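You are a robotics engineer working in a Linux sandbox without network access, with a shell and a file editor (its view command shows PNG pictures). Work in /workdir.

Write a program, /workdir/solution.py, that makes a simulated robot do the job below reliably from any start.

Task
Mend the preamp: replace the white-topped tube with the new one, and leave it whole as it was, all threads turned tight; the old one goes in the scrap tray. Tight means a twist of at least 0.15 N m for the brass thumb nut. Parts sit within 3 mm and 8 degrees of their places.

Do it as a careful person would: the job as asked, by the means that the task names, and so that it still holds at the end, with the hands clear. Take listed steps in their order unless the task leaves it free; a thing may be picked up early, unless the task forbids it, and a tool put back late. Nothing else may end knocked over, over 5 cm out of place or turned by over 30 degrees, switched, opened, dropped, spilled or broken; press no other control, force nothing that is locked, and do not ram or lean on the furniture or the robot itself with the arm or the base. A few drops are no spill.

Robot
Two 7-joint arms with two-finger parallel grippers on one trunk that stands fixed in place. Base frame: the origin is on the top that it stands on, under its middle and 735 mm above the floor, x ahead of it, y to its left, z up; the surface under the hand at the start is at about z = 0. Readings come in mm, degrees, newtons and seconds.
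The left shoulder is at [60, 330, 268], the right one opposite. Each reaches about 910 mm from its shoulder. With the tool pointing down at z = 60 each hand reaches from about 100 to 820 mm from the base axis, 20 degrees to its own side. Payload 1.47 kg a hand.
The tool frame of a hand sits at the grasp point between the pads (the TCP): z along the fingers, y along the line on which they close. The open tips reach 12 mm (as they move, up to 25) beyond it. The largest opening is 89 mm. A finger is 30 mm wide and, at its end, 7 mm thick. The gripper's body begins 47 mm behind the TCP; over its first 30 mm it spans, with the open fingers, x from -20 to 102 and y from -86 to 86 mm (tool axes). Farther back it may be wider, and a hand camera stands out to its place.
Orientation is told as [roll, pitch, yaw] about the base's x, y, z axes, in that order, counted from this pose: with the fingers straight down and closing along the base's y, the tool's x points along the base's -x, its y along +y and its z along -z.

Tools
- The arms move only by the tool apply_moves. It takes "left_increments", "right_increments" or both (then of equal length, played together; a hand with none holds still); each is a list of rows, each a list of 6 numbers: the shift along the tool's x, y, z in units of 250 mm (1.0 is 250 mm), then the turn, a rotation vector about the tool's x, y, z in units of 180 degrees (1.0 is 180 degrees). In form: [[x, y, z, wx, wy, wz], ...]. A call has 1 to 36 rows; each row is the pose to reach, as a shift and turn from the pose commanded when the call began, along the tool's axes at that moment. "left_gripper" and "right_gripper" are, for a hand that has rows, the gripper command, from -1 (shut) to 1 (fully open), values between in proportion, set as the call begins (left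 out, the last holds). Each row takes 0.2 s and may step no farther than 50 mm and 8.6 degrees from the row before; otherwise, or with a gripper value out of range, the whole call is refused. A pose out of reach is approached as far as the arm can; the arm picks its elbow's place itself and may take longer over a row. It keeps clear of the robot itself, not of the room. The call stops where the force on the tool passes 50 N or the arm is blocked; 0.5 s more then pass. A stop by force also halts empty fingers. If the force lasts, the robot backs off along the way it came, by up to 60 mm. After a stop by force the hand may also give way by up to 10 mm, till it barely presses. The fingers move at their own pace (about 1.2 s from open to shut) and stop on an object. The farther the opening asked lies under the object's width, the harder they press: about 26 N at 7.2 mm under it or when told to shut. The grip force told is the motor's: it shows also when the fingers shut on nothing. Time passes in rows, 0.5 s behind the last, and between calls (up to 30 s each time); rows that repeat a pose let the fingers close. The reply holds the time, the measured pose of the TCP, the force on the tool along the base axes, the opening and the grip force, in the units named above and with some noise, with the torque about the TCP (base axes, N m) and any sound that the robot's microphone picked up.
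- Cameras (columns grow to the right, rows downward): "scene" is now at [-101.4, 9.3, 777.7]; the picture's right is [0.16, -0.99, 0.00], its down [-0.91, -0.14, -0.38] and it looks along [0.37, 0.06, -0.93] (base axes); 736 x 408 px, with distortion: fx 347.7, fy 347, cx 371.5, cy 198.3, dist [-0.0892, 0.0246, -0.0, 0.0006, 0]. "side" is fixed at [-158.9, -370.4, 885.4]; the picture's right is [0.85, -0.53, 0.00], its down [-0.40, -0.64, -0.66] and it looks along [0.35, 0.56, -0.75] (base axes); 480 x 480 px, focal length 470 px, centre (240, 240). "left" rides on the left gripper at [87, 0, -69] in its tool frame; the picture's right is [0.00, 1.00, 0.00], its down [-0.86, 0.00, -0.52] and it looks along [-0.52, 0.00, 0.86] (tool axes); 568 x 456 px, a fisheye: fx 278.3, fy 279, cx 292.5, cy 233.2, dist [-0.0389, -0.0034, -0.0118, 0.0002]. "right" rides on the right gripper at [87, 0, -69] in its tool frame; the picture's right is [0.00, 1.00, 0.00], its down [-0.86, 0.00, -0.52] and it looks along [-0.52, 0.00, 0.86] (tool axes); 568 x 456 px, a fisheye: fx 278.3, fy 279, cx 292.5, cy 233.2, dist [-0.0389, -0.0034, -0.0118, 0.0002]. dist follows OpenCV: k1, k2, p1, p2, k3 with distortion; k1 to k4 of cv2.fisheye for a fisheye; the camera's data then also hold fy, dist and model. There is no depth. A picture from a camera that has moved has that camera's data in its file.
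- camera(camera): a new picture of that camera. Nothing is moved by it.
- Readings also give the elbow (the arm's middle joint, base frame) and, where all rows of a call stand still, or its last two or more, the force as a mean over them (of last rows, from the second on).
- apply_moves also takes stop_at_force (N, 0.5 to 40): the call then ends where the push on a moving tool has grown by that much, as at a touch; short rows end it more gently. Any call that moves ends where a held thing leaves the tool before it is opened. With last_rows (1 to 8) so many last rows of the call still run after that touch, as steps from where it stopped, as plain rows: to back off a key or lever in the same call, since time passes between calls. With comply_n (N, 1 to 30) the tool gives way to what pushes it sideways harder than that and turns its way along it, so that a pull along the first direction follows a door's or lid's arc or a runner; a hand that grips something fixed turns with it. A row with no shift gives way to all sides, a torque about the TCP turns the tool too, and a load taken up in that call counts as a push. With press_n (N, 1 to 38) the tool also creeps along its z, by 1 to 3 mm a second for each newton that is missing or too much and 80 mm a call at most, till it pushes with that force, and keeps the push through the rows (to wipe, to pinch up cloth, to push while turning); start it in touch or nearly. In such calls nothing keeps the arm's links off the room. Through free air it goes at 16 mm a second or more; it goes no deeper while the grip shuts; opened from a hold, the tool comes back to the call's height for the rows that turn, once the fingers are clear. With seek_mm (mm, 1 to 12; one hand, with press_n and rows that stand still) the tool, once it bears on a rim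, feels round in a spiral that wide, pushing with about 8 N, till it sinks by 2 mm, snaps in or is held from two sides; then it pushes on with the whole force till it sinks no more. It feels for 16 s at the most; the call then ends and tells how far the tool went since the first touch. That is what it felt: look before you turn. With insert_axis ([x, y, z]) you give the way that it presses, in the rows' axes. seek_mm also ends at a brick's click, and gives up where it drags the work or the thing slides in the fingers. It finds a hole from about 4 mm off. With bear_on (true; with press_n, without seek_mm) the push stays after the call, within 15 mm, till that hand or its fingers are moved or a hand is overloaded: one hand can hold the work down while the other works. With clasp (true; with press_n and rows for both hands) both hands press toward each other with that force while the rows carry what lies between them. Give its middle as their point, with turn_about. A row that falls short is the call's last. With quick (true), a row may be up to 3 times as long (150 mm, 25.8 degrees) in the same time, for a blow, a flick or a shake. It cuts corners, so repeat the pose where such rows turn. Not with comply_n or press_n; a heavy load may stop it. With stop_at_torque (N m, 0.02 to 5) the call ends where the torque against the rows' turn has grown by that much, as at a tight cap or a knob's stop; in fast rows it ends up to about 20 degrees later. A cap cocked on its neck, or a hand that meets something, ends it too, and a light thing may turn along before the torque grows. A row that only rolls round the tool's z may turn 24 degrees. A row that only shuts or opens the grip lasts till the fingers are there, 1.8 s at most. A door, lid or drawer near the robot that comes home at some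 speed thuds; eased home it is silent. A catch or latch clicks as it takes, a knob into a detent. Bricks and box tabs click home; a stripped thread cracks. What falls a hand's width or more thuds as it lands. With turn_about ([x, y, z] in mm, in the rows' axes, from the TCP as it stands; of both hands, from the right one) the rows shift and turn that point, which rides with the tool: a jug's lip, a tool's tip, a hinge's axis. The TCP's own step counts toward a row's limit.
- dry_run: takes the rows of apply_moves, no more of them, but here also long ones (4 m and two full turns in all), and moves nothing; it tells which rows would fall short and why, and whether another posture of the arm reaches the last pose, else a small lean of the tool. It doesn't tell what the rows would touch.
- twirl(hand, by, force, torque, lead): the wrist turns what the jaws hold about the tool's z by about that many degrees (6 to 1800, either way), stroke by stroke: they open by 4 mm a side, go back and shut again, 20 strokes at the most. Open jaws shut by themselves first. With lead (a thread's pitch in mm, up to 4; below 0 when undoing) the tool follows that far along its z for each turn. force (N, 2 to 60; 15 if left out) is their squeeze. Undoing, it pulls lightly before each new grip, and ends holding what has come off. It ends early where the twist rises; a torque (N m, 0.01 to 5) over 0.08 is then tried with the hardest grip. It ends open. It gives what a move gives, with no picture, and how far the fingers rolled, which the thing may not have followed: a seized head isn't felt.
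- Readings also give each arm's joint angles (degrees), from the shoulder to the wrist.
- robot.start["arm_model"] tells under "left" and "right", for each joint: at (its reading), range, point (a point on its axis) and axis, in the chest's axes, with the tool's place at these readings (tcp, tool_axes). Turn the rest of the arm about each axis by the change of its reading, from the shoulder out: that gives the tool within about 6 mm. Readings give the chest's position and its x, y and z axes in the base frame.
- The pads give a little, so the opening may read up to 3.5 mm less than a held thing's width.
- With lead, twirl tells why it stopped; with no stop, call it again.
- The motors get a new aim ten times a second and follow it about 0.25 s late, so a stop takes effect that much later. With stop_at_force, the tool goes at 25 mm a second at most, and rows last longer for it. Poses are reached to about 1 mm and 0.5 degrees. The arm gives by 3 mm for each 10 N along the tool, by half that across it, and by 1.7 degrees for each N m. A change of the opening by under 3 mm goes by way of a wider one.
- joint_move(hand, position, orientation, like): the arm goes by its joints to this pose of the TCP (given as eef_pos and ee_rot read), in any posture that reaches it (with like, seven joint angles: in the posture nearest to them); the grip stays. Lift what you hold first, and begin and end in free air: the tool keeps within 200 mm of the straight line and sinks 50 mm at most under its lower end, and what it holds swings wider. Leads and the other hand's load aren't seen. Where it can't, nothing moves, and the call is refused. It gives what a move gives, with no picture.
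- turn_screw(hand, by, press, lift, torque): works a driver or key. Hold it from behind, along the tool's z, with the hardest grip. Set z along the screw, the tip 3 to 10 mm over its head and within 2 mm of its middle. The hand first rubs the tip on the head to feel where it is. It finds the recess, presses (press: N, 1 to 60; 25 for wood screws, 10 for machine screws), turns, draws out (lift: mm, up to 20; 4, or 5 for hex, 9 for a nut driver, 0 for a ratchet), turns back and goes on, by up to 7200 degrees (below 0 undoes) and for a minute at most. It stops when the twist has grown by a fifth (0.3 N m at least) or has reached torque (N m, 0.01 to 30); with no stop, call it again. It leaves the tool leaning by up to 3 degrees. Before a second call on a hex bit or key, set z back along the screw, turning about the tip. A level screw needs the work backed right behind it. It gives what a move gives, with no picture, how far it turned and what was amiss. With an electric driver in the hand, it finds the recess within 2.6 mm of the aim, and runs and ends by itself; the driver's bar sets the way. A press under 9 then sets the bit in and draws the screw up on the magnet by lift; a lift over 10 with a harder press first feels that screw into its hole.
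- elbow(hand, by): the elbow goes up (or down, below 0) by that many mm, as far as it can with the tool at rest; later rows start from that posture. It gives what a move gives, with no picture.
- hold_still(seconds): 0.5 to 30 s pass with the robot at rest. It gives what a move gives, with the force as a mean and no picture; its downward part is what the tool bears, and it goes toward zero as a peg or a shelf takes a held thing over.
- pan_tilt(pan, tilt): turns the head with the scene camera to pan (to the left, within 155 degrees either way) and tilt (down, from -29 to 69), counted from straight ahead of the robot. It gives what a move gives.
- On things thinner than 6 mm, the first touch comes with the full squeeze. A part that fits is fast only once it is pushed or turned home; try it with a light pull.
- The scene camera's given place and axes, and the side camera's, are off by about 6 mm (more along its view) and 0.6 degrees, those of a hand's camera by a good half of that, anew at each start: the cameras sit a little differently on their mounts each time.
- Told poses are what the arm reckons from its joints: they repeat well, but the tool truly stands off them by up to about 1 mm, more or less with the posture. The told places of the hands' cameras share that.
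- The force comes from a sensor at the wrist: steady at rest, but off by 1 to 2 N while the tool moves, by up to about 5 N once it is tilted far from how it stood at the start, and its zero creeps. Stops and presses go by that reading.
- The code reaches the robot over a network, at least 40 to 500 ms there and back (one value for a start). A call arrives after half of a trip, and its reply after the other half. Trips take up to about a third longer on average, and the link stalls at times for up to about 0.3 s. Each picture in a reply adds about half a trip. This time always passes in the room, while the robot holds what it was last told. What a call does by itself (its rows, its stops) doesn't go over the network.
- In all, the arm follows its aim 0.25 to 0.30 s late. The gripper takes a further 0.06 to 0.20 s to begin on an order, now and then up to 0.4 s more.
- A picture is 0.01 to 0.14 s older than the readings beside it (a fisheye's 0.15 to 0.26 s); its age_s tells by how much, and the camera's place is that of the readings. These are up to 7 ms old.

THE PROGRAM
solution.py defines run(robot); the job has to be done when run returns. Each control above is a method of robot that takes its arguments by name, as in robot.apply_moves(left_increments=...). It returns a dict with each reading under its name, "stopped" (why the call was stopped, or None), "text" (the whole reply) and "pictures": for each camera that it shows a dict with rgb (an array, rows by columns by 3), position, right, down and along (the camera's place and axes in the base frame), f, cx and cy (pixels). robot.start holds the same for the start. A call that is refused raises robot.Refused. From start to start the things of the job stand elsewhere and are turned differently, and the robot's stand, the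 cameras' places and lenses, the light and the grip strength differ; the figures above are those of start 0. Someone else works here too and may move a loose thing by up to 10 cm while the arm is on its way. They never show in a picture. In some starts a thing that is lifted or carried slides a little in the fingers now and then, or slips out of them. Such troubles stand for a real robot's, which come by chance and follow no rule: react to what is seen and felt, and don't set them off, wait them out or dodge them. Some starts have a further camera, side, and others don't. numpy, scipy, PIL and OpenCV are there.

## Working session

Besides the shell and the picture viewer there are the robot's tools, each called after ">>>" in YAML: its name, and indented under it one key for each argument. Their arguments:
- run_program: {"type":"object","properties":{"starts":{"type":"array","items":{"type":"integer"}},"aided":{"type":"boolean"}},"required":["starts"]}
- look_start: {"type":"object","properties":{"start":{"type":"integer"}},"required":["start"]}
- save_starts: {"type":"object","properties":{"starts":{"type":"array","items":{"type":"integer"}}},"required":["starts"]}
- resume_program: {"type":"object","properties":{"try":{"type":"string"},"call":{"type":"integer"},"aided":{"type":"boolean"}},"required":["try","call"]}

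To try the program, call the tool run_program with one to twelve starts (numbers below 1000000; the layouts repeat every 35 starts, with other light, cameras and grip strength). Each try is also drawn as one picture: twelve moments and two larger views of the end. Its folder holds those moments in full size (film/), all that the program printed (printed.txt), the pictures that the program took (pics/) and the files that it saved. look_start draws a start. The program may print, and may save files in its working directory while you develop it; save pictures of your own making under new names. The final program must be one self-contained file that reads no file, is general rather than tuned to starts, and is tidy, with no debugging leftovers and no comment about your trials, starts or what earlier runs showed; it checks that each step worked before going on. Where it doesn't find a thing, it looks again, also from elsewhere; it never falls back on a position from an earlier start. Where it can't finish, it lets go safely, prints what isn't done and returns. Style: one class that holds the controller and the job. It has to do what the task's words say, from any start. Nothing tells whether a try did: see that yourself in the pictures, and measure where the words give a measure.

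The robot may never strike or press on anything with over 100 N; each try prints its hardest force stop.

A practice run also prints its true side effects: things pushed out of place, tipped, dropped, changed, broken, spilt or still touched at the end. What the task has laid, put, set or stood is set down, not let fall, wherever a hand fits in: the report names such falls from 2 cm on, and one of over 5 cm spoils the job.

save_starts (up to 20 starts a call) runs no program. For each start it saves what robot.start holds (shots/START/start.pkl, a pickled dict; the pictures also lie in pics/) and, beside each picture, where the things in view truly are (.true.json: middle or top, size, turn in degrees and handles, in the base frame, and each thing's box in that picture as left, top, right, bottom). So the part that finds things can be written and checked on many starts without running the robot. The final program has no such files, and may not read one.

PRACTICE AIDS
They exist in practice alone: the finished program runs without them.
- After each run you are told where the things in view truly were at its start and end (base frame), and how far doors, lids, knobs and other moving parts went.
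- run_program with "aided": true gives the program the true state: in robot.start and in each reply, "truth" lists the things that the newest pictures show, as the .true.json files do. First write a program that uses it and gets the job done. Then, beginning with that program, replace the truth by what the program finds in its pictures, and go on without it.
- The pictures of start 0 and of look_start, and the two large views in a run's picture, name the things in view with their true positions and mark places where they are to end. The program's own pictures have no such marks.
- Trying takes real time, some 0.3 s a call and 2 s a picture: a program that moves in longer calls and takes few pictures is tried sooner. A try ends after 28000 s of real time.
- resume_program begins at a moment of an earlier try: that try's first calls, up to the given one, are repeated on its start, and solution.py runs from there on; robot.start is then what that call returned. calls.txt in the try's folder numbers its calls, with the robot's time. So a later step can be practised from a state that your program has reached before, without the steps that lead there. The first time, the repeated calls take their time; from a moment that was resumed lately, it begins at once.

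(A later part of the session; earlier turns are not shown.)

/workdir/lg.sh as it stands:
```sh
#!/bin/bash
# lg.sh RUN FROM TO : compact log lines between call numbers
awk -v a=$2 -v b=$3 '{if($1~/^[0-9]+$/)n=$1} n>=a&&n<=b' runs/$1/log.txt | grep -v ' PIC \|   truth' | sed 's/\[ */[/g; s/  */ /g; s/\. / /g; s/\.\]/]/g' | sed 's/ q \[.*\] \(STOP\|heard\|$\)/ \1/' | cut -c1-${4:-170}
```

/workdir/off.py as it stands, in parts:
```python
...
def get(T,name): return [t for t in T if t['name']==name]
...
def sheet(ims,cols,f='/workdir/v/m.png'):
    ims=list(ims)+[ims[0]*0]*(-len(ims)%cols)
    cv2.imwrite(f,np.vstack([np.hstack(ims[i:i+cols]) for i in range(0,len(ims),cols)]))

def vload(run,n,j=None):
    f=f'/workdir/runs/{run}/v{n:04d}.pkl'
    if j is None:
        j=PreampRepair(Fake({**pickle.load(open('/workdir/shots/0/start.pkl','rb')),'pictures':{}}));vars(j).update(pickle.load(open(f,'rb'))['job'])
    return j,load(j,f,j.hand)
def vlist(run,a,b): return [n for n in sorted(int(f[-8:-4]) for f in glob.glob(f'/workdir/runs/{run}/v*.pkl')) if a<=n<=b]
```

```bash
cd /workdir && for s in 22 24; do echo == $s; grep '^##\|^!!' runs/031_start$s/log.txt | cut -c1-120; done; ./lg.sh 031_start22 30 200 150
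```

```text
== 22
## find the preamp and the tray after call 0 21:57:45 preamp None
## stand the new tube ready after call 41 22:00:06 preamp [244.7 199.4  -0.1]
!! the fingers found no room round the new tube
## let go after call 73 22:01:44 preamp [244.7 199.4  -0.1]
## draw back after call 74 22:01:46 preamp [244.7 199.4  -0.1]
## stand the new tube ready after call 78 22:01:52 preamp [244.7 199.4  -0.1]
!! the fingers found no room round the new tube
## let go after call 109 22:03:12 preamp [244.7 199.4  -0.1]
## draw back after call 110 22:03:15 preamp [244.7 199.4  -0.1]
## stand the new tube ready after call 114 22:03:21 preamp [244.7 199.4  -0.1]
!! the fingers found no room round the new tube
## let go after call 145 22:04:38 preamp [244.7 199.4  -0.1]
## draw back after call 146 22:04:41 preamp [244.7 199.4  -0.1]
## stand the new tube ready after call 150 22:04:47 preamp [244.7 199.4  -0.1]
!! the fingers found no room round the new tube
== 24
## find the preamp and the tray after call 0 21:58:21 preamp None
## stand the new tube ready after call 41 22:00:20 preamp [245.7 199.5   0.1]
!! the fingers found no room round the new tube
## let go after call 62 22:01:22 preamp [245.7 199.5   0.1]
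## draw back after call 63 22:01:26 preamp [245.7 199.5   0.1]
## stand the new tube ready after call 66 22:01:28 preamp [245.7 199.5   0.1]
!! the open fingers met something
## let go after call 95 22:02:20 preamp [245.7 199.5   0.1]
## draw back after call 96 22:02:24 preamp [245.7 199.5   0.1]
## stand the new tube ready after call 100 22:02:29 preamp [245.7 199.5   0.1]
!! the fingers missed the new tube
## let go after call 125 22:03:18 preamp [245.7 199.5   0.1]
## draw back after call 127 22:03:23 preamp [245.7 199.5   0.1]
## stand the new tube ready after call 131 22:03:28 preamp [245.7 199.5   0.1]
!! the fingers found no room round the new tube
31 t62 r 14 [245.4 221.3 223.7] [0 0 -90] F [0.1 0.4 0.3] Mz 0.0 w 88.7 
32 t63 r 1 [245.3 221.2 223.7] [0 0 -90] F [0 0.4 0.4] Mz -0.01 w 88.7 
35 t67 r 14 [265.1 201 222.4] [0 0 180] F [0.2 0.5 0.3] Mz 0.01 w 88.7 
36 t68 r 1 [265.2 201.1 222.5] [-0 0 180] F [0.2 0.6 0.2] Mz 0.0 w 88.7 
39 t73 r 15 [244.8 181.7 222.7] [-0 -0 90] F [0.2 0.5 0.4] Mz 0.01 w 88.7 
40 t74 r 1 [244.8 181.8 222.7] [-0 -0 90] F [0.2 0.4 0.3] Mz 0.0 w 88.7 
 = fit_nut [242.82, 129.82, 136.0] 0.69
 = fit_nut [242.42, 266.25, 136.0] 0.71
 = fit_nut [243.28, 134.12, 136.0] 0.6
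 = fit_nut [243.79, 270.04, 136.0] 0.83
 = fit_nut [246.68, 131.86, 136.0] 0.72
 = fit_nut [246.91, 268.91, 136.0] 0.67
 = fit_nut [245.78, 129.0, 136.0] 0.83
 = fit_nut [245.98, 264.97, 136.0] 0.58
 = fit_place [244.89, 200.3, 0.05] 0.22
 = spot_tray {centre=[260.89, -218.23, 28.0] score=0.47}
 = spot_tube {centre=[243.38, 338.88, 24.44] axis=[-0.75, -0.65, 0.13] score=0.47}
## stand the new tube ready after call 41 22:00:06 preamp [244.7 199.4 -0.1]
43 t100 r 22 [360 -19.6 361.1] [-0 0 -141] F [-0.3 0.4 0.1] Mz 0.0 w 88.7 
44 t101 r 2 [361.7 -29.3 366.2] [-0 -0 -135] F [0 0.4 0.2] Mz 0.0 w 88.7 
45 t103 r J [360.4 -30 366.3] [-0 0 -135] F [-0.2 0.2 0.3] Mz 0.01 w 88.7 
46 t105 r J [358.2 -438.6 378.4] [0 -0 160] F [0.1 0.3 0 ] Mz 0.0 w 88.7 
47 t109 l J [385.7 482.6 421 ] [0 0 -155] F [0.3 0.1 0.1] Mz 0.0 w 88.7 
49 t113 l 11 [242.9 430.1 124.5] [-0 -0 -90] F [0.1 0.1 0.1] Mz 0.0 w 88.7 
50 t114 l 1 [243 430.1 124.7] [-0 -0 -90] F [0.2 0.1 0.1] Mz 0.0 w 88.7 
53 t120 l 21 [332.7 339 124.3] [-0 -0 180] F [0.2 0 0.1] Mz 0.0 w 88.7 
54 t120 l 1 [332.6 339.1 124.3] [-0 -0 180] F [0.3 0 0 ] Mz 0.0 w 88.7 
57 t126 l 22 [289.2 363.3 211.4] [-0 -0 36] F [0.3 0.4 -0.1] Mz 0.0 w 88.7 
58 t128 l 2 [286.6 364.3 214.7] [-0 -0 30] F [0.4 0 -0.2] Mz 0.0 w 88.7 
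59 t129 l 1 [286.6 364.3 214.6] [0 -0 30] F [0.3 0 -0.1] Mz 0.0 w 88.7 
 = spot_tube {centre=[243.46, 340.16, 23.39] axis=[-0.75, -0.66, -0.03] score=0.41}
62 t139 l 22 [341.2 412.1 324.3] [0 -0 114] F [0.1 -0.1 0 ] Mz 0.0 w 88.7 
63 t144 l 22 [383 475.4 414.3] [-0 0 -162] F [0.2 0.1 -0.1] Mz -0.01 w 88.7 
64 t146 l 3 [385.4 481.4 421.9] [-0 0 -155] F [-0.2 0.1 -0.3] Mz -0.01 w 88.7 
65 t147 l J [385.5 481.9 421.5] [-0 0 -155] F [0 0.2 0.1] Mz -0.01 w 88.7 
66 t151 l J [-468.1 577.1 160.2] [0 0 -25] F [0.3 0 -0.1] Mz 0.0 w 88.7 
67 t154 r J [359.9 -28.9 365.7] [0 0 -135] F [-0.4 0.1 0.1] Mz 0.01 w 88.7 
69 t156 r 1 {'gripper': -1.0} [360.8 -29.7 365.7] [0 0 -135] F [-0.2 0.3 0.4] Mz 0.0 w 0.0 
70 t160 r 14 [241.7 338.7 133.4] [-0 -0 -90] F [-0.1 0.3 0.3] Mz 0.0 w 0.0 
71 t163 r 13 {'stop_at_force': 5} [243.3 339.5 69 ] [-0 -0 -90] F [-0.3 0.3 0.6] Mz 0.0 w 0.0 
72 t166 r 8 {'stop_at_force': 4} [243.1 340.2 61.8] [-0 -0 -90] F [-0.6 0.2 1.1] Mz 0.0 w 0.0 STOP stopped in row 7 (right hand): the force on the too
73 t170 r 16 {'press_n': 4} [274 339.5 63.3] [-0 -0 -90] F [0.2 0.7 1.5] Mz -0.01 w 0.0 
!! the fingers found no room round the new tube
## let go after call 73 22:01:44 preamp [244.7 199.4 -0.1]
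74 t171 r 5 [272.3 339.6 133 ] [-0 -0 -90] F [-0.3 0.2 0.7] Mz 0.0 w 0.0 
## draw back after call 74 22:01:46 preamp [244.7 199.4 -0.1]
76 t174 r 1 {'gripper': 1.0} [272.5 339.5 132.7] [-0 -0 -90] F [-0.2 0.3 0.6] Mz 0.01 w 88.7 
77 t178 r 14 [358.1 -30.3 365.3] [0 1 -135] F [-0.2 0.3 0.7] Mz 0.01 w 88.7 
78 t179 r J [360.4 -30.2 366.5] [0 -0 -135] F [-0.3 0.4 0.5] Mz 0.01 w 88.7 
## stand the new tube ready after call 78 22:01:52 preamp [244.7 199.4 -0.1]
80 t180 r 2 [360.3 -29.1 366.4] [0 -0 -135] F [-0.1 0.4 0.5] Mz 0.0 w 88.7 
81 t181 r J [360.3 -29.2 366.4] [0 -0 -135] F [-0.1 0.3 0.6] Mz 0.01 w 88.7 
82 t184 r J [358 -439.1 378.3] [-0 0 160] F [-0.2 0.3 0.4] Mz 0.01 w 88.7 
83 t188 l J [386.3 482.8 421.5] [-0 -0 -155] F [0.2 0.3 -0.4] Mz 0.0 w 88.7 
85 t192 l 11 [243.7 428.8 122.8] [0 -0 -90] F [0.2 0.1 0.1] Mz -0.01 w 88.7 
86 t193 l 1 [243.7 428.8 122.8] [0 -0 -90] F [0.2 0.2 0.2] Mz 0.0 w 88.7 
89 t199 l 21 [333.8 339.6 123.3] [-0 -0 -180] F [0.2 0.5 0.1] Mz 0.0 w 88.7 
90 t200 l 1 [333.6 339.7 123.3] [-0 -0 -180] F [0.2 0.4 0 ] Mz 0.0 w 88.7 
93 t206 l 22 [290.1 364.4 210.2] [-0 -0 37] F [0 0.1 -0.1] Mz -0.01 w 88.7 
94 t207 l 2 [286.8 364.7 213.8] [-0 -0 30] F [0.2 0 -0.3] Mz 0.0 w 88.7 
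95 t208 l 1 [286.8 364.7 213.7] [-0 -0 30] F [0.3 0.1 -0.3] Mz -0.01 w 88.7 
 = spot_tube {centre=[249.04, 337.84, 23.39] axis=[-0.75, -0.67, -0.03] score=0.42}
98 t217 l 22 [342.3 413 323.2] [-0 -0 113] F [0.2 0.2 -0.2] Mz -0.01 w 88.7 
99 t222 l 22 [383.8 474.6 414.1] [-0 0 -163] F [0.2 0.4 -0.2] Mz -0.01 w 88.7 
100 t224 l 3 [386.7 480.8 421.9] [-0 0 -155] F [0.1 0.1 -0.3] Mz 0.0 w 88.7 
101 t225 l J [386.4 481.9 421.8] [-0 0 -155] F [-0.1 0.3 -0.2] Mz 0.0 w 88.7 
102 t229 l J [-467.8 577 160.7] [-0 0 -25] F [0 0.3 -0.3] Mz -0.01 w 88.7 
103 t231 r J [360.6 -28.9 366.5] [0 0 -135] F [-0.1 0.1 0.7] Mz 0.0 w 88.7 
105 t234 r 1 {'gripper': -1.0} [360.2 -29.5 366.5] [-0 0 -135] F [-0.2 0.2 0.7] Mz 0.0 w 0.0 
106 t237 r 14 [248.1 336.6 131.2] [-0 -0 -75] F [-0.3 0.2 0.4] Mz 0.01 w 0.0 
107 t241 r 13 {'stop_at_force': 5} [248.6 337.5 68.7] [-0 0 -75] F [-0.4 0.3 0.8] Mz 0.0 w 0.0 
108 t243 r 8 {'stop_at_force': 4} [249 337.7 61.1] [-0 0 -75] F [-0.5 0.1 1.2] Mz 0.01 w 0.0 STOP stopped in row 7 (right hand): the force on the tool
109 t247 r 16 {'press_n': 4} [279.8 338.2 65.6] [-0 0 -75] F [-0.8 -0.3 4.8] Mz 0.01 w 0.0 
!! the fingers found no room round the new tube
## let go after call 109 22:03:12 preamp [244.7 199.4 -0.1]
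110 t249 r 5 [278.7 338 133.5] [-0 0 -75] F [-0.6 0.3 0.8] Mz 0.01 w 0.0 
## draw back after call 110 22:03:15 preamp [244.7 199.4 -0.1]
112 t251 r 1 {'gripper': 1.0} [278.8 337.9 133 ] [-0 0 -75] F [-0.5 0.2 0.6] Mz 0.01 w 88.7 
113 t255 r 14 [359.5 -29.4 365.8] [0 0 -135] F [-0.3 0.3 0.4] Mz 0.01 w 88.7 
114 t256 r J [360.4 -29.7 366.2] [0 -0 -135] F [-0.5 0.2 0.8] Mz 0.0 w 88.7 
## stand the new tube ready after call 114 22:03:21 preamp [244.7 199.4 -0.1]
116 t258 r 2 [360.6 -29.9 366.1] [0 -0 -135] F [-0.6 0.3 0.7] Mz 0.01 w 88.7 
117 t258 r J [360.6 -29.9 366.1] [0 -0 -135] F [-0.5 0.1 0.8] Mz 0.01 w 88.7 
118 t261 r J [358.2 -438.9 379 ] [-0 -0 160] F [-0.6 0.2 0.7] Mz 0.01 w 88.7 
119 t265 l J [385.3 482.9 421 ] [-0 -0 -155] F [0.1 0.6 0 ] Mz 0.0 w 88.7 
121 t271 l 22 [349.7 417.9 331.5] [0 0 121] F [0.1 0.4 0 ] Mz 0.01 w 88.7 
122 t276 l 22 [298.1 366 223.9] [-0 0 38] F [-0.2 0.4 0 ] Mz 0.0 w 88.7 
123 t278 l 3 [293 361.8 213.3] [-0 0 30] F [0.1 0.5 -0.2] Mz 0.0 w 88.7 
124 t279 l 1 [293 361.8 213.4] [-0 0 30] F [0.1 0.5 -0.1] Mz 0.0 w 88.7 
127 t285 l 22 [338.9 338.7 127.4] [-0 -0 174] F [0 0.3 0.1] Mz 0.01 w 88.7 
128 t286 l 2 [340.1 337.5 123.5] [-0 0 -180] F [0 0.1 0 ] Mz 0.0 w 88.7 
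129 t287 l 1 [340.2 337.4 123.6] [-0 0 -180] F [0 0.3 0.1] Mz 0.0 w 88.7 
132 t293 l 21 [249.7 427.5 123.2] [0 -0 -90] F [-0.2 0.2 -0.1] Mz -0.01 w 88.7 
133 t294 l 1 [249.8 427.5 123.2] [0 -0 -90] F [-0.1 0.2 0.1] Mz 0.01 w 88.7 
 = spot_tube {centre=[249.02, 342.02, 23.39] axis=[-0.76, -0.65, -0.03] score=0.42}
136 t302 l 11 [386.4 481.4 421.7] [-0 -0 -155] F [0.1 0.2 0 ] Mz 0.0 w 88.7 
137 t303 l J [386.1 482.2 421.6] [-0 -0 -155] F [0.1 0.1 0 ] Mz 0.0 w 88.7 
138 t307 l J [-468.3 576.3 160 ] [0 -0 -25] F [0.4 0 0.1] Mz 0.0 w 88.7 
139 t309 r J [360.3 -29.8 366 ] [0 -0 -135] F [-0.5 0.4 0.7] Mz 0.01 w 88.7 
141 t312 r 1 {'gripper': -1.0} [360.3 -29.9 365.9] [-0 -0 -135] F [-0.3 0.2 0.9] Mz 0.0 w 0.0 
142 t316 r 14 [249.9 342.6 132.7] [0 -0 -90] F [-0.6 0.3 1 ] Mz 0.01 w 0.0 
143 t319 r 13 {'stop_at_force': 5} [250.2 342 68.7] [-0 -0 -90] F [-0.7 0.2 1.1] Mz 0.01 w 0.0 
144 t321 r 8 {'stop_at_force': 4} [249.4 342.9 62.4] [-0 -0 -90] F [-0.6 -0.1 1.3] Mz 0.01 w 0.0 STOP stopped in row 7 (right hand): the force on the 
145 t324 r 10 {'press_n': 4} [267.9 337.8 64.4] [-0 0 -90] F [-1.9 -1.1 4.8] Mz 0.01 w 0.0 
!! the fingers found no room round the new tube
## let go after call 145 22:04:38 preamp [244.7 199.4 -0.1]
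146 t326 r 5 [267.8 337.1 132.1] [-0 0 -90] F [-0.4 0.3 0.7] Mz 0.0 w 0.0 
## draw back after call 146 22:04:41 preamp [244.7 199.4 -0.1]
148 t329 r 1 {'gripper': 1.0} [268 337 131.8] [-0 0 -90] F [-0.5 0.2 0.6] Mz 0.0 w 88.3 
149 t332 r 14 [359.5 -30.7 364 ] [0 0 -135] F [-0.5 0.2 0.6] Mz 0.01 w 88.3 
150 t333 r J [360.8 -29.4 366 ] [0 0 -135] F [-0.2 0.4 0.6] Mz 0.01 w 88.3 
## stand the new tube ready after call 150 22:04:47 preamp [244.7 199.4 -0.1]
152 t335 r 2 [359.7 -29.7 366.8] [0 0 -135] F [-0.5 0.3 0.7] Mz 0.0 w 88.3 
153 t336 r J [360.6 -29.6 366.6] [0 0 -135] F [-0.8 0.3 0.7] Mz 0.0 w 88.3 
154 t338 r J [358.3 -438.8 378.8] [-0 -0 160] F [-0.5 0.1 0.6] Mz 0.01 w 88.3 
155 t342 l J [386.2 481.5 421.3] [0 -0 -155] F [0.4 0.4 -0.1] Mz 0.0 w 88.7 
157 t348 l 22 [350.2 421.1 332.3] [0 0 121] F [0.2 0.2 -0.1] Mz 0.01 w 88.7 
158 t353 l 22 [298 371 223.9] [0 0 38] F [0.2 0 0 ] Mz 0.0 w 88.7 
159 t355 l 3 [292.7 366.9 213.2] [-0 0 30] F [0.1 0.4 0 ] Mz 0.0 w 88.7 
160 t356 l 1 [292.8 367 213.3] [-0 0 30] F [0 0.3 -0.1] Mz 0.0 w 88.7 
163 t362 l 22 [338.2 343.9 127.7] [-0 0 173] F [0.2 0.2 0.3] Mz 0.01 w 88.7 
164 t363 l 2 [339.2 342.5 123.5] [-0 -0 180] F [-0.1 0.3 0 ] Mz 0.0 w 88.7 
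165 t364 l 1 [339.3 342.5 123.7] [-0 0 180] F [-0.2 0.3 0 ] Mz 0.0 w 88.7 
168 t369 l 21 [249.1 432.8 123.2] [0 -0 -90] F [0.1 0.2 0.1] Mz 0.0 w 88.7 
169 t370 l 1 [249.2 432.8 123.2] [0 -0 -90] F [0.2 0.3 0.1] Mz 0.0 w 88.7 
 = spot_tube {centre=[252.91, 338.0, 23.39] axis=[-0.75, -0.67, -0.03] score=0.39}
172 t379 l 11 [386.5 481.5 421.4] [0 -0 -155] F [0 0.4 -0.2] Mz 0.0 w 88.7 
173 t381 l J [385.8 482 421.4] [0 -0 -155] F [-0.1 0.4 0.1] Mz 0.01 w 88.7 
174 t384 l J [-467.9 575.4 160.8] [0 0 -25] F [0.1 0.3 0.1] Mz 0.0 w 88.7 
175 t387 r J [360.6 -30.1 365.7] [-0 -0 -135] F [-0.4 0.3 0.7] Mz 0.0 w 88.3 
177 t391 r 1 {'gripper': -1.0} [360.5 -29.6 365.5] [-0 -0 -135] F [-0.4 0.1 0.6] Mz 0.0 w 0.0 
178 t394 r 14 [252.5 338.2 131.8] [0 0 -105] F [-0.9 0.2 0.7] Mz 0.0 w 0.0 
179 t398 r 13 {'stop_at_force': 5} [254.3 338 68.7] [0 0 -105] F [-0.7 0.2 0.7] Mz 0.01 w 0.0 
180 t400 r 8 {'stop_at_force': 4} [253.6 338.3 62.6] [0 0 -105] F [-0.8 0.2 1.5] Mz 0.01 w 0.0 STOP stopped in row 7 (right hand): the force on the to
181 t403 r 11 {'press_n': 4} [273.5 338.9 66.1] [0 0 -104] F [-1.6 -1.4 5.4] Mz 0.01 w 0.0 
!! the fingers found no room round the new tube
```

```bash
cd /workdir && python3 - <<'E'
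from off import *
ims=[]
for run,ns in(('031_start22',(51,55,60)),('031_start24',vlist('031_start24',43,62)[:3])):
    for n in ns:
        j,v=vload(run,n);ims.append(v.rgb[:,:,::-1].copy())
        print(run,n,v.hand.position,[(t['name'],t.get('centre'),t.get('yaw'),t.get('tilt')) for t in v.truth if t['name']=='tube' and t['centre'][2]<60])
sheet(ims,3)
E
./lg.sh 031_start24 41 160 150 | grep -v ' [rl] 1 \[\| [rl] J '
```

```text
031_start22 51 [243.  430.1 124.7] [('tube', [244.0, 339.0, 23.0], -36.0, 92)]
031_start22 55 [332.6 339.1 124.3] [('tube', [244.0, 339.0, 23.0], -36.0, 92)]
031_start22 60 [286.6 364.3 214.6] [('tube', [244.0, 339.0, 23.0], -36.0, 92)]
031_start24 51 [241.6 427.7 114.6] [('tube', [155.0, 404.0, 14.0], 51.0, 92)]
 = fit_nut [244.01, 135.43, 136.0] 0.49
 = fit_nut [243.37, 267.56, 136.0] 0.56
 = fit_nut [247.57, 135.35, 136.0] 0.39
 = fit_nut [247.43, 267.79, 136.0] 0.7
 = fit_nut [246.32, 130.58, 136.0] 0.7
 = fit_nut [246.65, 264.43, 136.0] 0.53
 = fit_nut [244.37, 131.44, 136.0] 0.65
 = fit_nut [244.08, 263.46, 136.0] 0.41
 = fit_place [245.48, 200.0, 0.15] 0.19
 = spot_tray {centre=[197.54, -208.66, 28.0] score=0.45}
 = spot_tube {centre=[155.48, 403.9, 14.39] axis=[-0.92, 0.39, -0.03] score=0.38}
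## stand the new tube ready after call 41 22:00:20 preamp [245.7 199.5 0.1]
43 t90 r 22 [358.7 -20.3 360.6] [-0 0 -141] F [-0.2 0.2 -0.2] Mz -0.01 w 88.8 
44 t91 r 2 [360.3 -30.5 365.9] [-0 0 -135] F [-0.2 0 0.1] Mz 0.0 w 88.8 
49 t101 l 12 [241.4 427.5 114.3] [0 -0 -165] F [-0.4 0 0 ] Mz 0.0 w 88.8 
 = spot_tube {centre=[153.26, 403.4, 14.39] axis=[-0.86, 0.51, -0.03] score=0.31}
53 t108 l 12 [385.5 481.5 422 ] [-0 0 -155] F [0 0 -0.3] Mz 0.0 w 88.8 
57 dry right hand would fall short: row 15, 16, 17 (row 15: the arm would meet the other arm; short by 12.0 mm and 2.0 degrees; no clear posture reach
58 dry right hand would fall short: row 15, 16, 17 (row 15: the arm would meet the other arm; short by 12.0 mm and 2.0 degrees; no clear posture reach
59 dry right hand would fall short: row 15, 16, 17 (row 15: the arm would meet the other arm; short by 14.0 mm and 3.0 degrees; another posture of the
60 dry right hand would fall short: row 14, 15, 16, 17 (row 14: the arm would meet the other arm; short by 13.0 mm and 3.0 degrees; no clear posture r
61 dry right hand would fall short: row 15, 16, 17 (row 15: the arm would meet the other arm; short by 12.0 mm and 2.0 degrees; no clear posture reach
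62 dry right hand would fall short: row 16, 17 (row 16: the arm would meet the robot's body; short by 4.0 mm and 1.0 degrees; no clear posture reaches
!! the fingers found no room round the new tube
## let go after call 62 22:01:22 preamp [245.7 199.5 0.1]
63 t124 r 2 [359.7 -29.1 366.5] [-0 0 -135] F [-0.1 0.3 0.2] Mz -0.01 w 88.8 
## draw back after call 63 22:01:26 preamp [245.7 199.5 0.1]
65 t124 r 2 [359.9 -29.6 366.6] [0 -0 -135] F [0.1 0.3 0.1] Mz -0.01 w 88.8 
## stand the new tube ready after call 66 22:01:28 preamp [245.7 199.5 0.1]
68 t126 r 2 [361 -29.5 366.4] [0 -0 -135] F [0.1 0.3 0.1] Mz -0.01 w 88.8 
73 t136 l 12 [239.9 426.8 113.9] [0 -0 -165] F [-0.4 -0.2 0.1] Mz 0.0 w 88.8 
 = spot_tube {centre=[154.86, 403.59, 14.39] axis=[-0.86, 0.5, -0.03] score=0.31}
77 t144 l 12 [386.1 481.3 422.3] [-0 0 -155] F [-0.3 -0.5 -0.1] Mz 0.0 w 88.8 
81 dry right hand would fall short: row 15, 16, 17 (row 15: the arm would meet the other arm; short by 7.0 mm and 1.0 degrees; no clear posture reache
82 dry right hand would fall short: row 15, 16, 17 (row 15: the arm would meet the other arm; short by 7.0 mm and 1.0 degrees; no clear posture reache
83 dry right hand would fall short: row 15, 16, 17 (row 15: the arm would meet the other arm; short by 17.0 mm and 3.0 degrees; another posture of the
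84 dry right hand would fall short: row 15, 16, 17 (row 15: the arm would meet the other arm; short by 7.0 mm and 1.0 degrees; no clear posture reache
86 t153 r 2 [361.4 -29.5 366.3] [-0 0 -135] F [0 0.3 -0.1] Mz 0.0 w 88.8 
91 t162 l 1 {'gripper': 0.03} [385.7 482.4 422 ] [-0 -0 -155] F [-0.5 -0.4 -0.3] Mz 0.0 w 45.6 
92 t165 l 13 [174.9 393.4 102.4] [0 -30 162] F [0 -0.4 0.2] Mz -0.06 w 45.6 
 = fit_tube [155.82, 405.28, 14.39] 0.27
95 t169 l 14 {'stop_at_force': 8} [175.5 393.5 36.8] [-0 -30 162] F [0 0.5 1.5] Mz -0.02 w 46.1 STOP stopped in row 14 (left hand): the force on the t
!! the open fingers met something
## let go after call 95 22:02:20 preamp [245.7 199.5 0.1]
96 t171 l 5 [175 393.2 106.2] [-0 -30 162] F [0.1 -0.2 0.2] Mz -0.03 w 45.6 
## draw back after call 96 22:02:24 preamp [245.7 199.5 0.1]
98 t172 l 1 {'gripper': 1.0} [175.2 393.2 106.2] [-0 -30 162] F [0.2 0.1 0 ] Mz -0.01 w 88.8 
99 t176 l 13 [384.9 482.2 421.5] [0 0 -155] F [0.2 -0.7 -0.3] Mz 0.0 w 88.8 
## stand the new tube ready after call 100 22:02:29 preamp [245.7 199.5 0.1]
102 t180 l 12 [240.5 428.1 114.4] [-0 -0 -165] F [-0.3 -0.5 -0.3] Mz 0.0 w 88.8 
 = spot_tube {centre=[155.94, 404.29, 16.82] axis=[-0.86, 0.51, 0.08] score=0.32}
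106 t186 l 12 [385.6 480.8 422.4] [0 0 -155] F [-0.2 -0.4 -0.3] Mz 0.0 w 88.8 
110 dry right hand would fall short: row 15, 16, 17 (row 15: the arm would meet the other arm; short by 12.0 mm and 2.0 degrees; no clear posture reac
111 dry right hand would fall short: row 15, 16, 17 (row 15: the arm would meet the other arm; short by 12.0 mm and 2.0 degrees; no clear posture reac
112 dry right hand would fall short: row 15, 16, 17 (row 15: the arm would meet the other arm; short by 25.0 mm and 5.0 degrees; another posture of th
113 dry right hand would fall short: row 15, 16, 17 (row 15: the arm would meet the other arm; short by 12.0 mm and 2.0 degrees; no clear posture reac
115 t196 r 2 [359.6 -29.2 366.4] [0 0 -135] F [-0.1 0.3 -0.2] Mz 0.0 w 88.8 
120 t205 l 1 {'gripper': 0.03} [385.6 482 421.5] [0 0 -155] F [-0.1 -0.7 -0.4] Mz 0.0 w 45.6 
121 t209 l 13 [175.5 395.3 104.2] [-0 -30 162] F [0.4 -0.5 0.2] Mz -0.04 w 45.6 
 = fit_tube [157.19, 404.55, 16.82] 0.27
124 t214 l 15 {'stop_at_force': 8} [175.5 394.3 36.7] [0 -30 162] F [0.2 0.2 1.5] Mz -0.02 w 45.6 STOP stopped in row 15 (left hand): the force on the
125 t215 l 1 {'gripper': -1.0} [175.8 393.7 37 ] [0 -30 162] F [0.4 0.4 2.5] Mz -0.05 w 30.8 
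!! the fingers missed the new tube
## let go after call 125 22:03:18 preamp [245.7 199.5 0.1]
126 t216 l 1 {'gripper': -0.04} [175.1 393.4 36.8] [0 -30 162] F [-2.1 -0.8 0.5] Mz 0.0 w 42.4 
127 t218 l 5 [175.4 393.6 106.8] [0 -30 162] F [0 -0.2 0.2] Mz -0.05 w 42.8 
## draw back after call 127 22:03:23 preamp [245.7 199.5 0.1]
129 t219 l 1 {'gripper': 1.0} [175.5 393.6 106.7] [0 -30 162] F [-0.2 -0.2 0 ] Mz -0.05 w 88.3 
130 t223 l 13 [386.6 482 422 ] [0 0 -155] F [-0.5 -0.8 -0.2] Mz -0.01 w 88.3 
## stand the new tube ready after call 131 22:03:28 preamp [245.7 199.5 0.1]
133 t226 l 12 [245.9 403 116.7] [0 -0 -180] F [-0.1 -0.6 -0.5] Mz 0.01 w 88.3 
 = spot_tube {centre=[152.63, 403.49, 14.39] axis=[-0.85, 0.52, -0.03] score=0.32}
137 t232 l 12 [385.8 481.9 421.6] [0 0 -155] F [-0.5 -1 -0.5] Mz 0.01 w 88.3 
141 dry right hand would fall short: row 17 (row 17: the arm would meet the robot's body; short by 70.0 mm and 0.0 degrees; no clear posture reaches t
142 dry right hand would fall short: row 15, 16, 17 (row 15: the arm would meet the other arm; short by 15.0 mm and 3.0 degrees; no clear posture reac
143 dry right hand would fall short: row 15, 16, 17 (row 15: the arm would meet the other arm; short by 15.0 mm and 3.0 degrees; no clear posture reac
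144 dry right hand would fall short: row 15, 16, 17 (row 15: the arm would meet the other arm; short by 17.0 mm and 3.0 degrees; no clear posture reac
145 dry right hand would fall short: row 15, 16, 17 (row 15: the arm would meet the other arm; short by 38.0 mm and 7.0 degrees; no clear posture reac
146 dry right hand would fall short: row 15, 16, 17 (row 15: the arm would meet the other arm; short by 15.0 mm and 3.0 degrees; no clear posture reac
147 dry right hand would fall short: row 16, 17 (row 16: the arm would meet the robot's body; short by 6.0 mm and 1.0 degrees; no clear posture reache
148 dry right hand would fall short: row 16, 17 (row 16: the arm would meet the other arm; short by 18.0 mm and 4.0 degrees; no clear posture reaches 
!! the fingers found no room round the new tube
```

View /workdir/v/m.png

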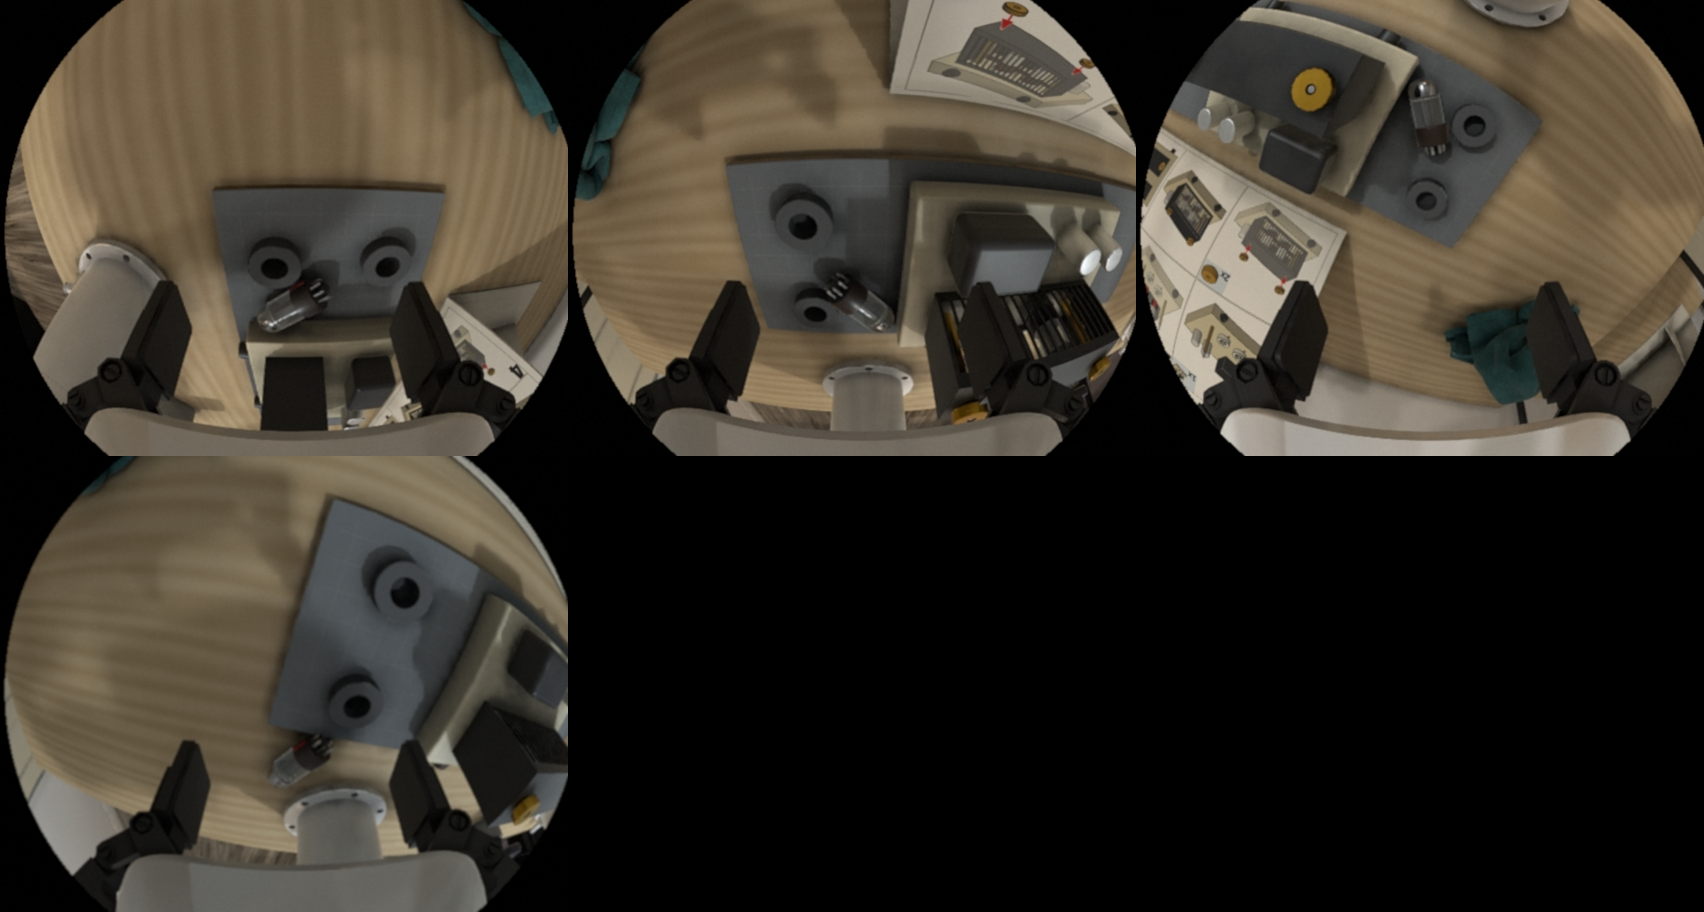

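```bash
cd /workdir && grep '^##\|^!!' runs/031_start12/log.txt | cut -c1-100; ./lg.sh 031_start12 135 200 150 | grep -v ' [rl] J '; python3 - <<'E'
from off import *
ims=[]
for n in (161,165,186,191):
    j,v=vload('031_start12',n);ims.append(v.rgb[:,:,::-1].copy())
    T=[t for t in v.truth if 'nut' in t['name']]
    print(n,v.hand.position,[(t['centre'],t.get('tilt')) for t in T])
sheet(ims,2)
E
```

```text
## find the preamp and the tray after call 0 21:57:15 preamp None
## stand the new tube ready after call 41 21:59:18 preamp [194.9 150.3   0.1]
## take off the left nut after call 87 22:01:23 preamp [194.9 150.3   0.1]
!! the left nut slipped out
## let go after call 152 22:04:23 preamp [194.9 150.3   0.1]
!! the hand was stopped (stopped in row 1 (right hand): the held thing left the tool; the commanded 
## draw back after call 153 22:04:23 preamp [194.9 150.3   0.1]
## take off the left nut after call 157 22:04:30 preamp [194.9 150.3   0.1]
!! the left nut isn't to be seen
## let go after call 258 22:06:55 preamp [194.9 150.3   0.1]
## draw back after call 259 22:06:56 preamp [194.9 150.3   0.1]
## take off the left nut after call 263 22:07:03 preamp [194.9 150.3   0.1]
!! the left nut isn't to be seen
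## let go after call 364 22:09:18 preamp [194.9 150.3   0.1]
## draw back after call 365 22:09:19 preamp [194.9 150.3   0.1]
## take off the left nut after call 369 22:09:24 preamp [194.9 150.3   0.1]
!! the left nut isn't to be seen
135 t246 r 8 [195.3 218 155.2] [-0 -0 116] F [0.1 -0.3 0 ] Mz 0.01 w 34.4 
 nuts [(218, 94), (82, -90)]
136 t248 r 1 {'gripper': -1.0} [195 218 155.1] [-0 -0 116] F [-0.7 -0.6 0.2] Mz -0.01 w 23.2 
 nuts [(218, 94), (82, -90)]
137 t250 r 8 [195.1 218 155.7] [0 -0 -64] F [0.5 -0.3 -0.1] Mz 0.0 w 23.2 
 nuts [(218, -86), (82, -90)]
138 t251 r 1 {'gripper': -0.24} [195.1 218 155.7] [0 -0 -64] F [0 -0.2 0 ] Mz 0.0 w 34.4 
 nuts [(218, -86), (82, -90)]
139 t253 r 8 [194.5 218.3 156.1] [0 -0 116] F [-0.2 -0.2 0 ] Mz 0.01 w 34.4 
 nuts [(218, -86), (82, -90)]
140 t255 r 1 {'gripper': -1.0} [195.3 218 155.9] [0 -0 116] F [0.1 -0.4 0 ] Mz -0.02 w 23.2 
 nuts [(218, -86), (82, -90)]
141 t257 r 8 [194.9 218.3 156.6] [0 0 -64] F [0.7 -0.3 0 ] Mz 0.02 w 23.2 
 nuts [(218, 94), (82, -90)]
142 t258 r 1 {'gripper': -0.24} [194.9 218.3 156.6] [0 0 -64] F [0.2 -0.2 -0.1] Mz 0.01 w 34.4 
 nuts [(218, 94), (82, -90)]
143 t261 r 8 [195 218 155.9] [0 0 116] F [0.2 -0.2 -0.2] Mz 0.0 w 34.4 
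 nuts [(218, 94), (82, -90)]
144 t262 r 1 {'gripper': -1.0} [194.9 218 157.1] [0 0 116] F [-0.5 -0.5 0.9] Mz -0.01 w 23.2 
 nuts [(218, 94), (82, -90)]
145 t264 r 8 [194.8 218.3 157.6] [0 0 -64] F [0.3 -0.4 2.3] Mz 0.01 w 23.2 
 nuts [(218, -86), (82, -90)]
146 t265 r 1 {'gripper': -0.24} [195.1 217.6 156.5] [0 0 -64] F [0.2 -0.5 -0.1] Mz 0.01 w 34.4 
 nuts [(218, -86), (82, -90)]
147 t268 r 8 [194.9 218.1 156.7] [-0 -0 116] F [0.1 -0.3 0 ] Mz 0.01 w 34.4 
 nuts [(218, -86), (82, -90)]
148 t269 r 1 {'gripper': -1.0} [195.3 218.1 156.8] [-0 -0 116] F [0 -0.2 0.1] Mz 0.01 w 23.2 
 nuts [(218, -86), (82, -90)]
149 t272 r 8 [194.9 217.9 157 ] [-0 -0 -64] F [0.2 0.1 -0.2] Mz 0.01 w 23.2 
 nuts [(217, 94), (82, -90)]
150 t274 r 7 {'stop_at_force': 5} [194.8 217.8 163.6] [-0 0 -64] F [0.1 -0.4 -0.6] Mz 0.0 w 23.2 
151 t275 r 6 [194.9 218 179.3] [-0 0 -64] F [0.1 -0.2 -0.5] Mz 0.0 w 23.2 
152 t277 r 4 [195.1 217.3 233.7] [0 0 -64] F [0.1 -0.4 0.1] Mz 0.0 w 0.0 
!! the left nut slipped out
## let go after call 152 22:04:23 preamp [194.9 150.3 0.1]
153 t278 r 3 [194.8 217.1 232.7] [-0 0 -64] F [-0.1 -0.6 -0.4] Mz 0.01 w 0.0 STOP stopped in row 1 (right hand): the held thing left the tool; the com
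!! the hand was stopped (stopped in row 1 (right hand): the held thing left the tool; the commanded pose is now the measured one)
## draw back after call 153 22:04:23 preamp [194.9 150.3 0.1]
155 t280 r 1 {'gripper': 1.0} [195 217.2 233.4] [0 0 -64] F [0.1 -0.3 0 ] Mz 0.0 w 88.7 
156 t283 r 11 [360.7 -30 367 ] [0 0 -135] F [-0.1 -0.2 -0.1] Mz 0.01 w 88.7 
## take off the left nut after call 157 22:04:30 preamp [194.9 150.3 0.1]
159 t287 r 11 [284.9 218.2 238.2] [0 0 -180] F [0 -0.3 -0.2] Mz 0.0 w 88.7 
160 t288 r 1 [284.9 218.1 237.8] [0 0 -180] F [-0.2 -0.3 0 ] Mz 0.0 w 88.7 
163 t294 r 22 [182.1 184.7 304.4] [0 0 -35] F [0.1 -0.4 -0.1] Mz 0.01 w 88.7 
164 t297 r 14 [131 154.5 237.6] [0 -0 45] F [0.4 -0.3 -0.1] Mz 0.01 w 88.7 
165 t298 r 1 [131.1 154.5 237.8] [0 -0 45] F [0.2 -0.4 -0.1] Mz 0.0 w 88.7 
 = spot_nut None
 = spot_nut None
168 t301 r 11 [174.6 150.9 222.9] [0 -0 0] F [0.2 -0.3 -0.2] Mz 0.01 w 88.7 
169 t302 r 1 [174.6 150.9 223 ] [0 -0 0] F [0.2 -0.4 -0.3] Mz 0.01 w 88.7 
172 t306 r 14 [195 170.8 222.8] [-0 -0 -90] F [0.1 -0.4 0 ] Mz 0.01 w 88.7 
173 t307 r 1 [195.1 170.7 222.9] [-0 -0 -90] F [0.1 -0.5 -0.2] Mz 0.0 w 88.7 
176 t310 r 14 [215.5 149.4 223.2] [-0 -0 180] F [0.2 -0.2 -0.2] Mz 0.0 w 88.7 
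177 t311 r 1 [215.5 149.5 223.1] [-0 -0 -180] F [0.3 -0.4 -0.2] Mz 0.0 w 88.7 
180 t315 r 15 [194.2 130.6 223.3] [-0 -0 90] F [0.4 -0.5 -0.3] Mz 0.0 w 88.7 
181 t316 r 1 [194.3 130.6 223.2] [-0 -0 90] F [0.4 -0.3 -0.2] Mz 0.01 w 88.7 
 = spot_nut {centre=[174.77, 180.21, 136.0] score=0.41}
184 t321 r 15 [265.3 180.1 235.3] [0 -0 180] F [0.1 -0.4 -0.1] Mz 0.0 w 88.7 
185 t321 r 1 [265.2 180 235.4] [0 0 180] F [0.1 -0.4 -0.1] Mz 0.0 w 88.7 
188 t327 r 22 [201.2 171.9 302.6] [0 0 -105] F [0.1 -0.4 -0.1] Mz 0.01 w 88.7 
189 t332 r 22 [135.2 152.8 302.1] [0 -0 -22] F [0.4 -0.3 -0.2] Mz 0.0 w 88.7 
190 t336 r 17 [96.4 135.3 236.2] [-0 0 30] F [0.1 -0.5 0 ] Mz 0.01 w 88.7 
191 t337 r 1 [96.7 135.3 236.4] [-0 -0 30] F [0.4 -0.5 -0.2] Mz 0.01 w 88.7 
 = spot_nut None
 = spot_nut None
194 t340 r 9 [175.7 150.3 223.3] [-0 0 0] F [0.3 -0.1 -0.4] Mz 0.01 w 88.7 
195 t341 r 1 [175.4 150.2 223.3] [-0 0 0] F [0.1 -0.1 -0.2] Mz 0.01 w 88.7 
198 t345 r 14 [194.9 170.2 222.8] [-0 -0 -90] F [0.2 -0.5 -0.1] Mz 0.0 w 88.7 
199 t346 r 1 [194.8 170.2 223 ] [-0 -0 -90] F [0.3 -0.4 -0.2] Mz 0.0 w 88.7 
161 [284.9 218.1 237.8] [([175.0, 180.0, 129.0], 180), ([195.0, 82.0, 129.0], 0)]Traceback (most recent call last):
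  File "<stdin>", line 4, in <module>
  File "/workdir/off.py", line 36, in vload
    j=PreampRepair(Fake({**pickle.load(open('/workdir/shots/0/start.pkl','rb')),'pictures':{}}));vars(j).update(pickle.load(open(f,'rb'))['job'])
                                                                                                                            ~~~~^^^^^^^^
FileNotFoundError: [Errno 2] No such file or directory: '/workdir/runs/031_start12/v0165.pkl'
```

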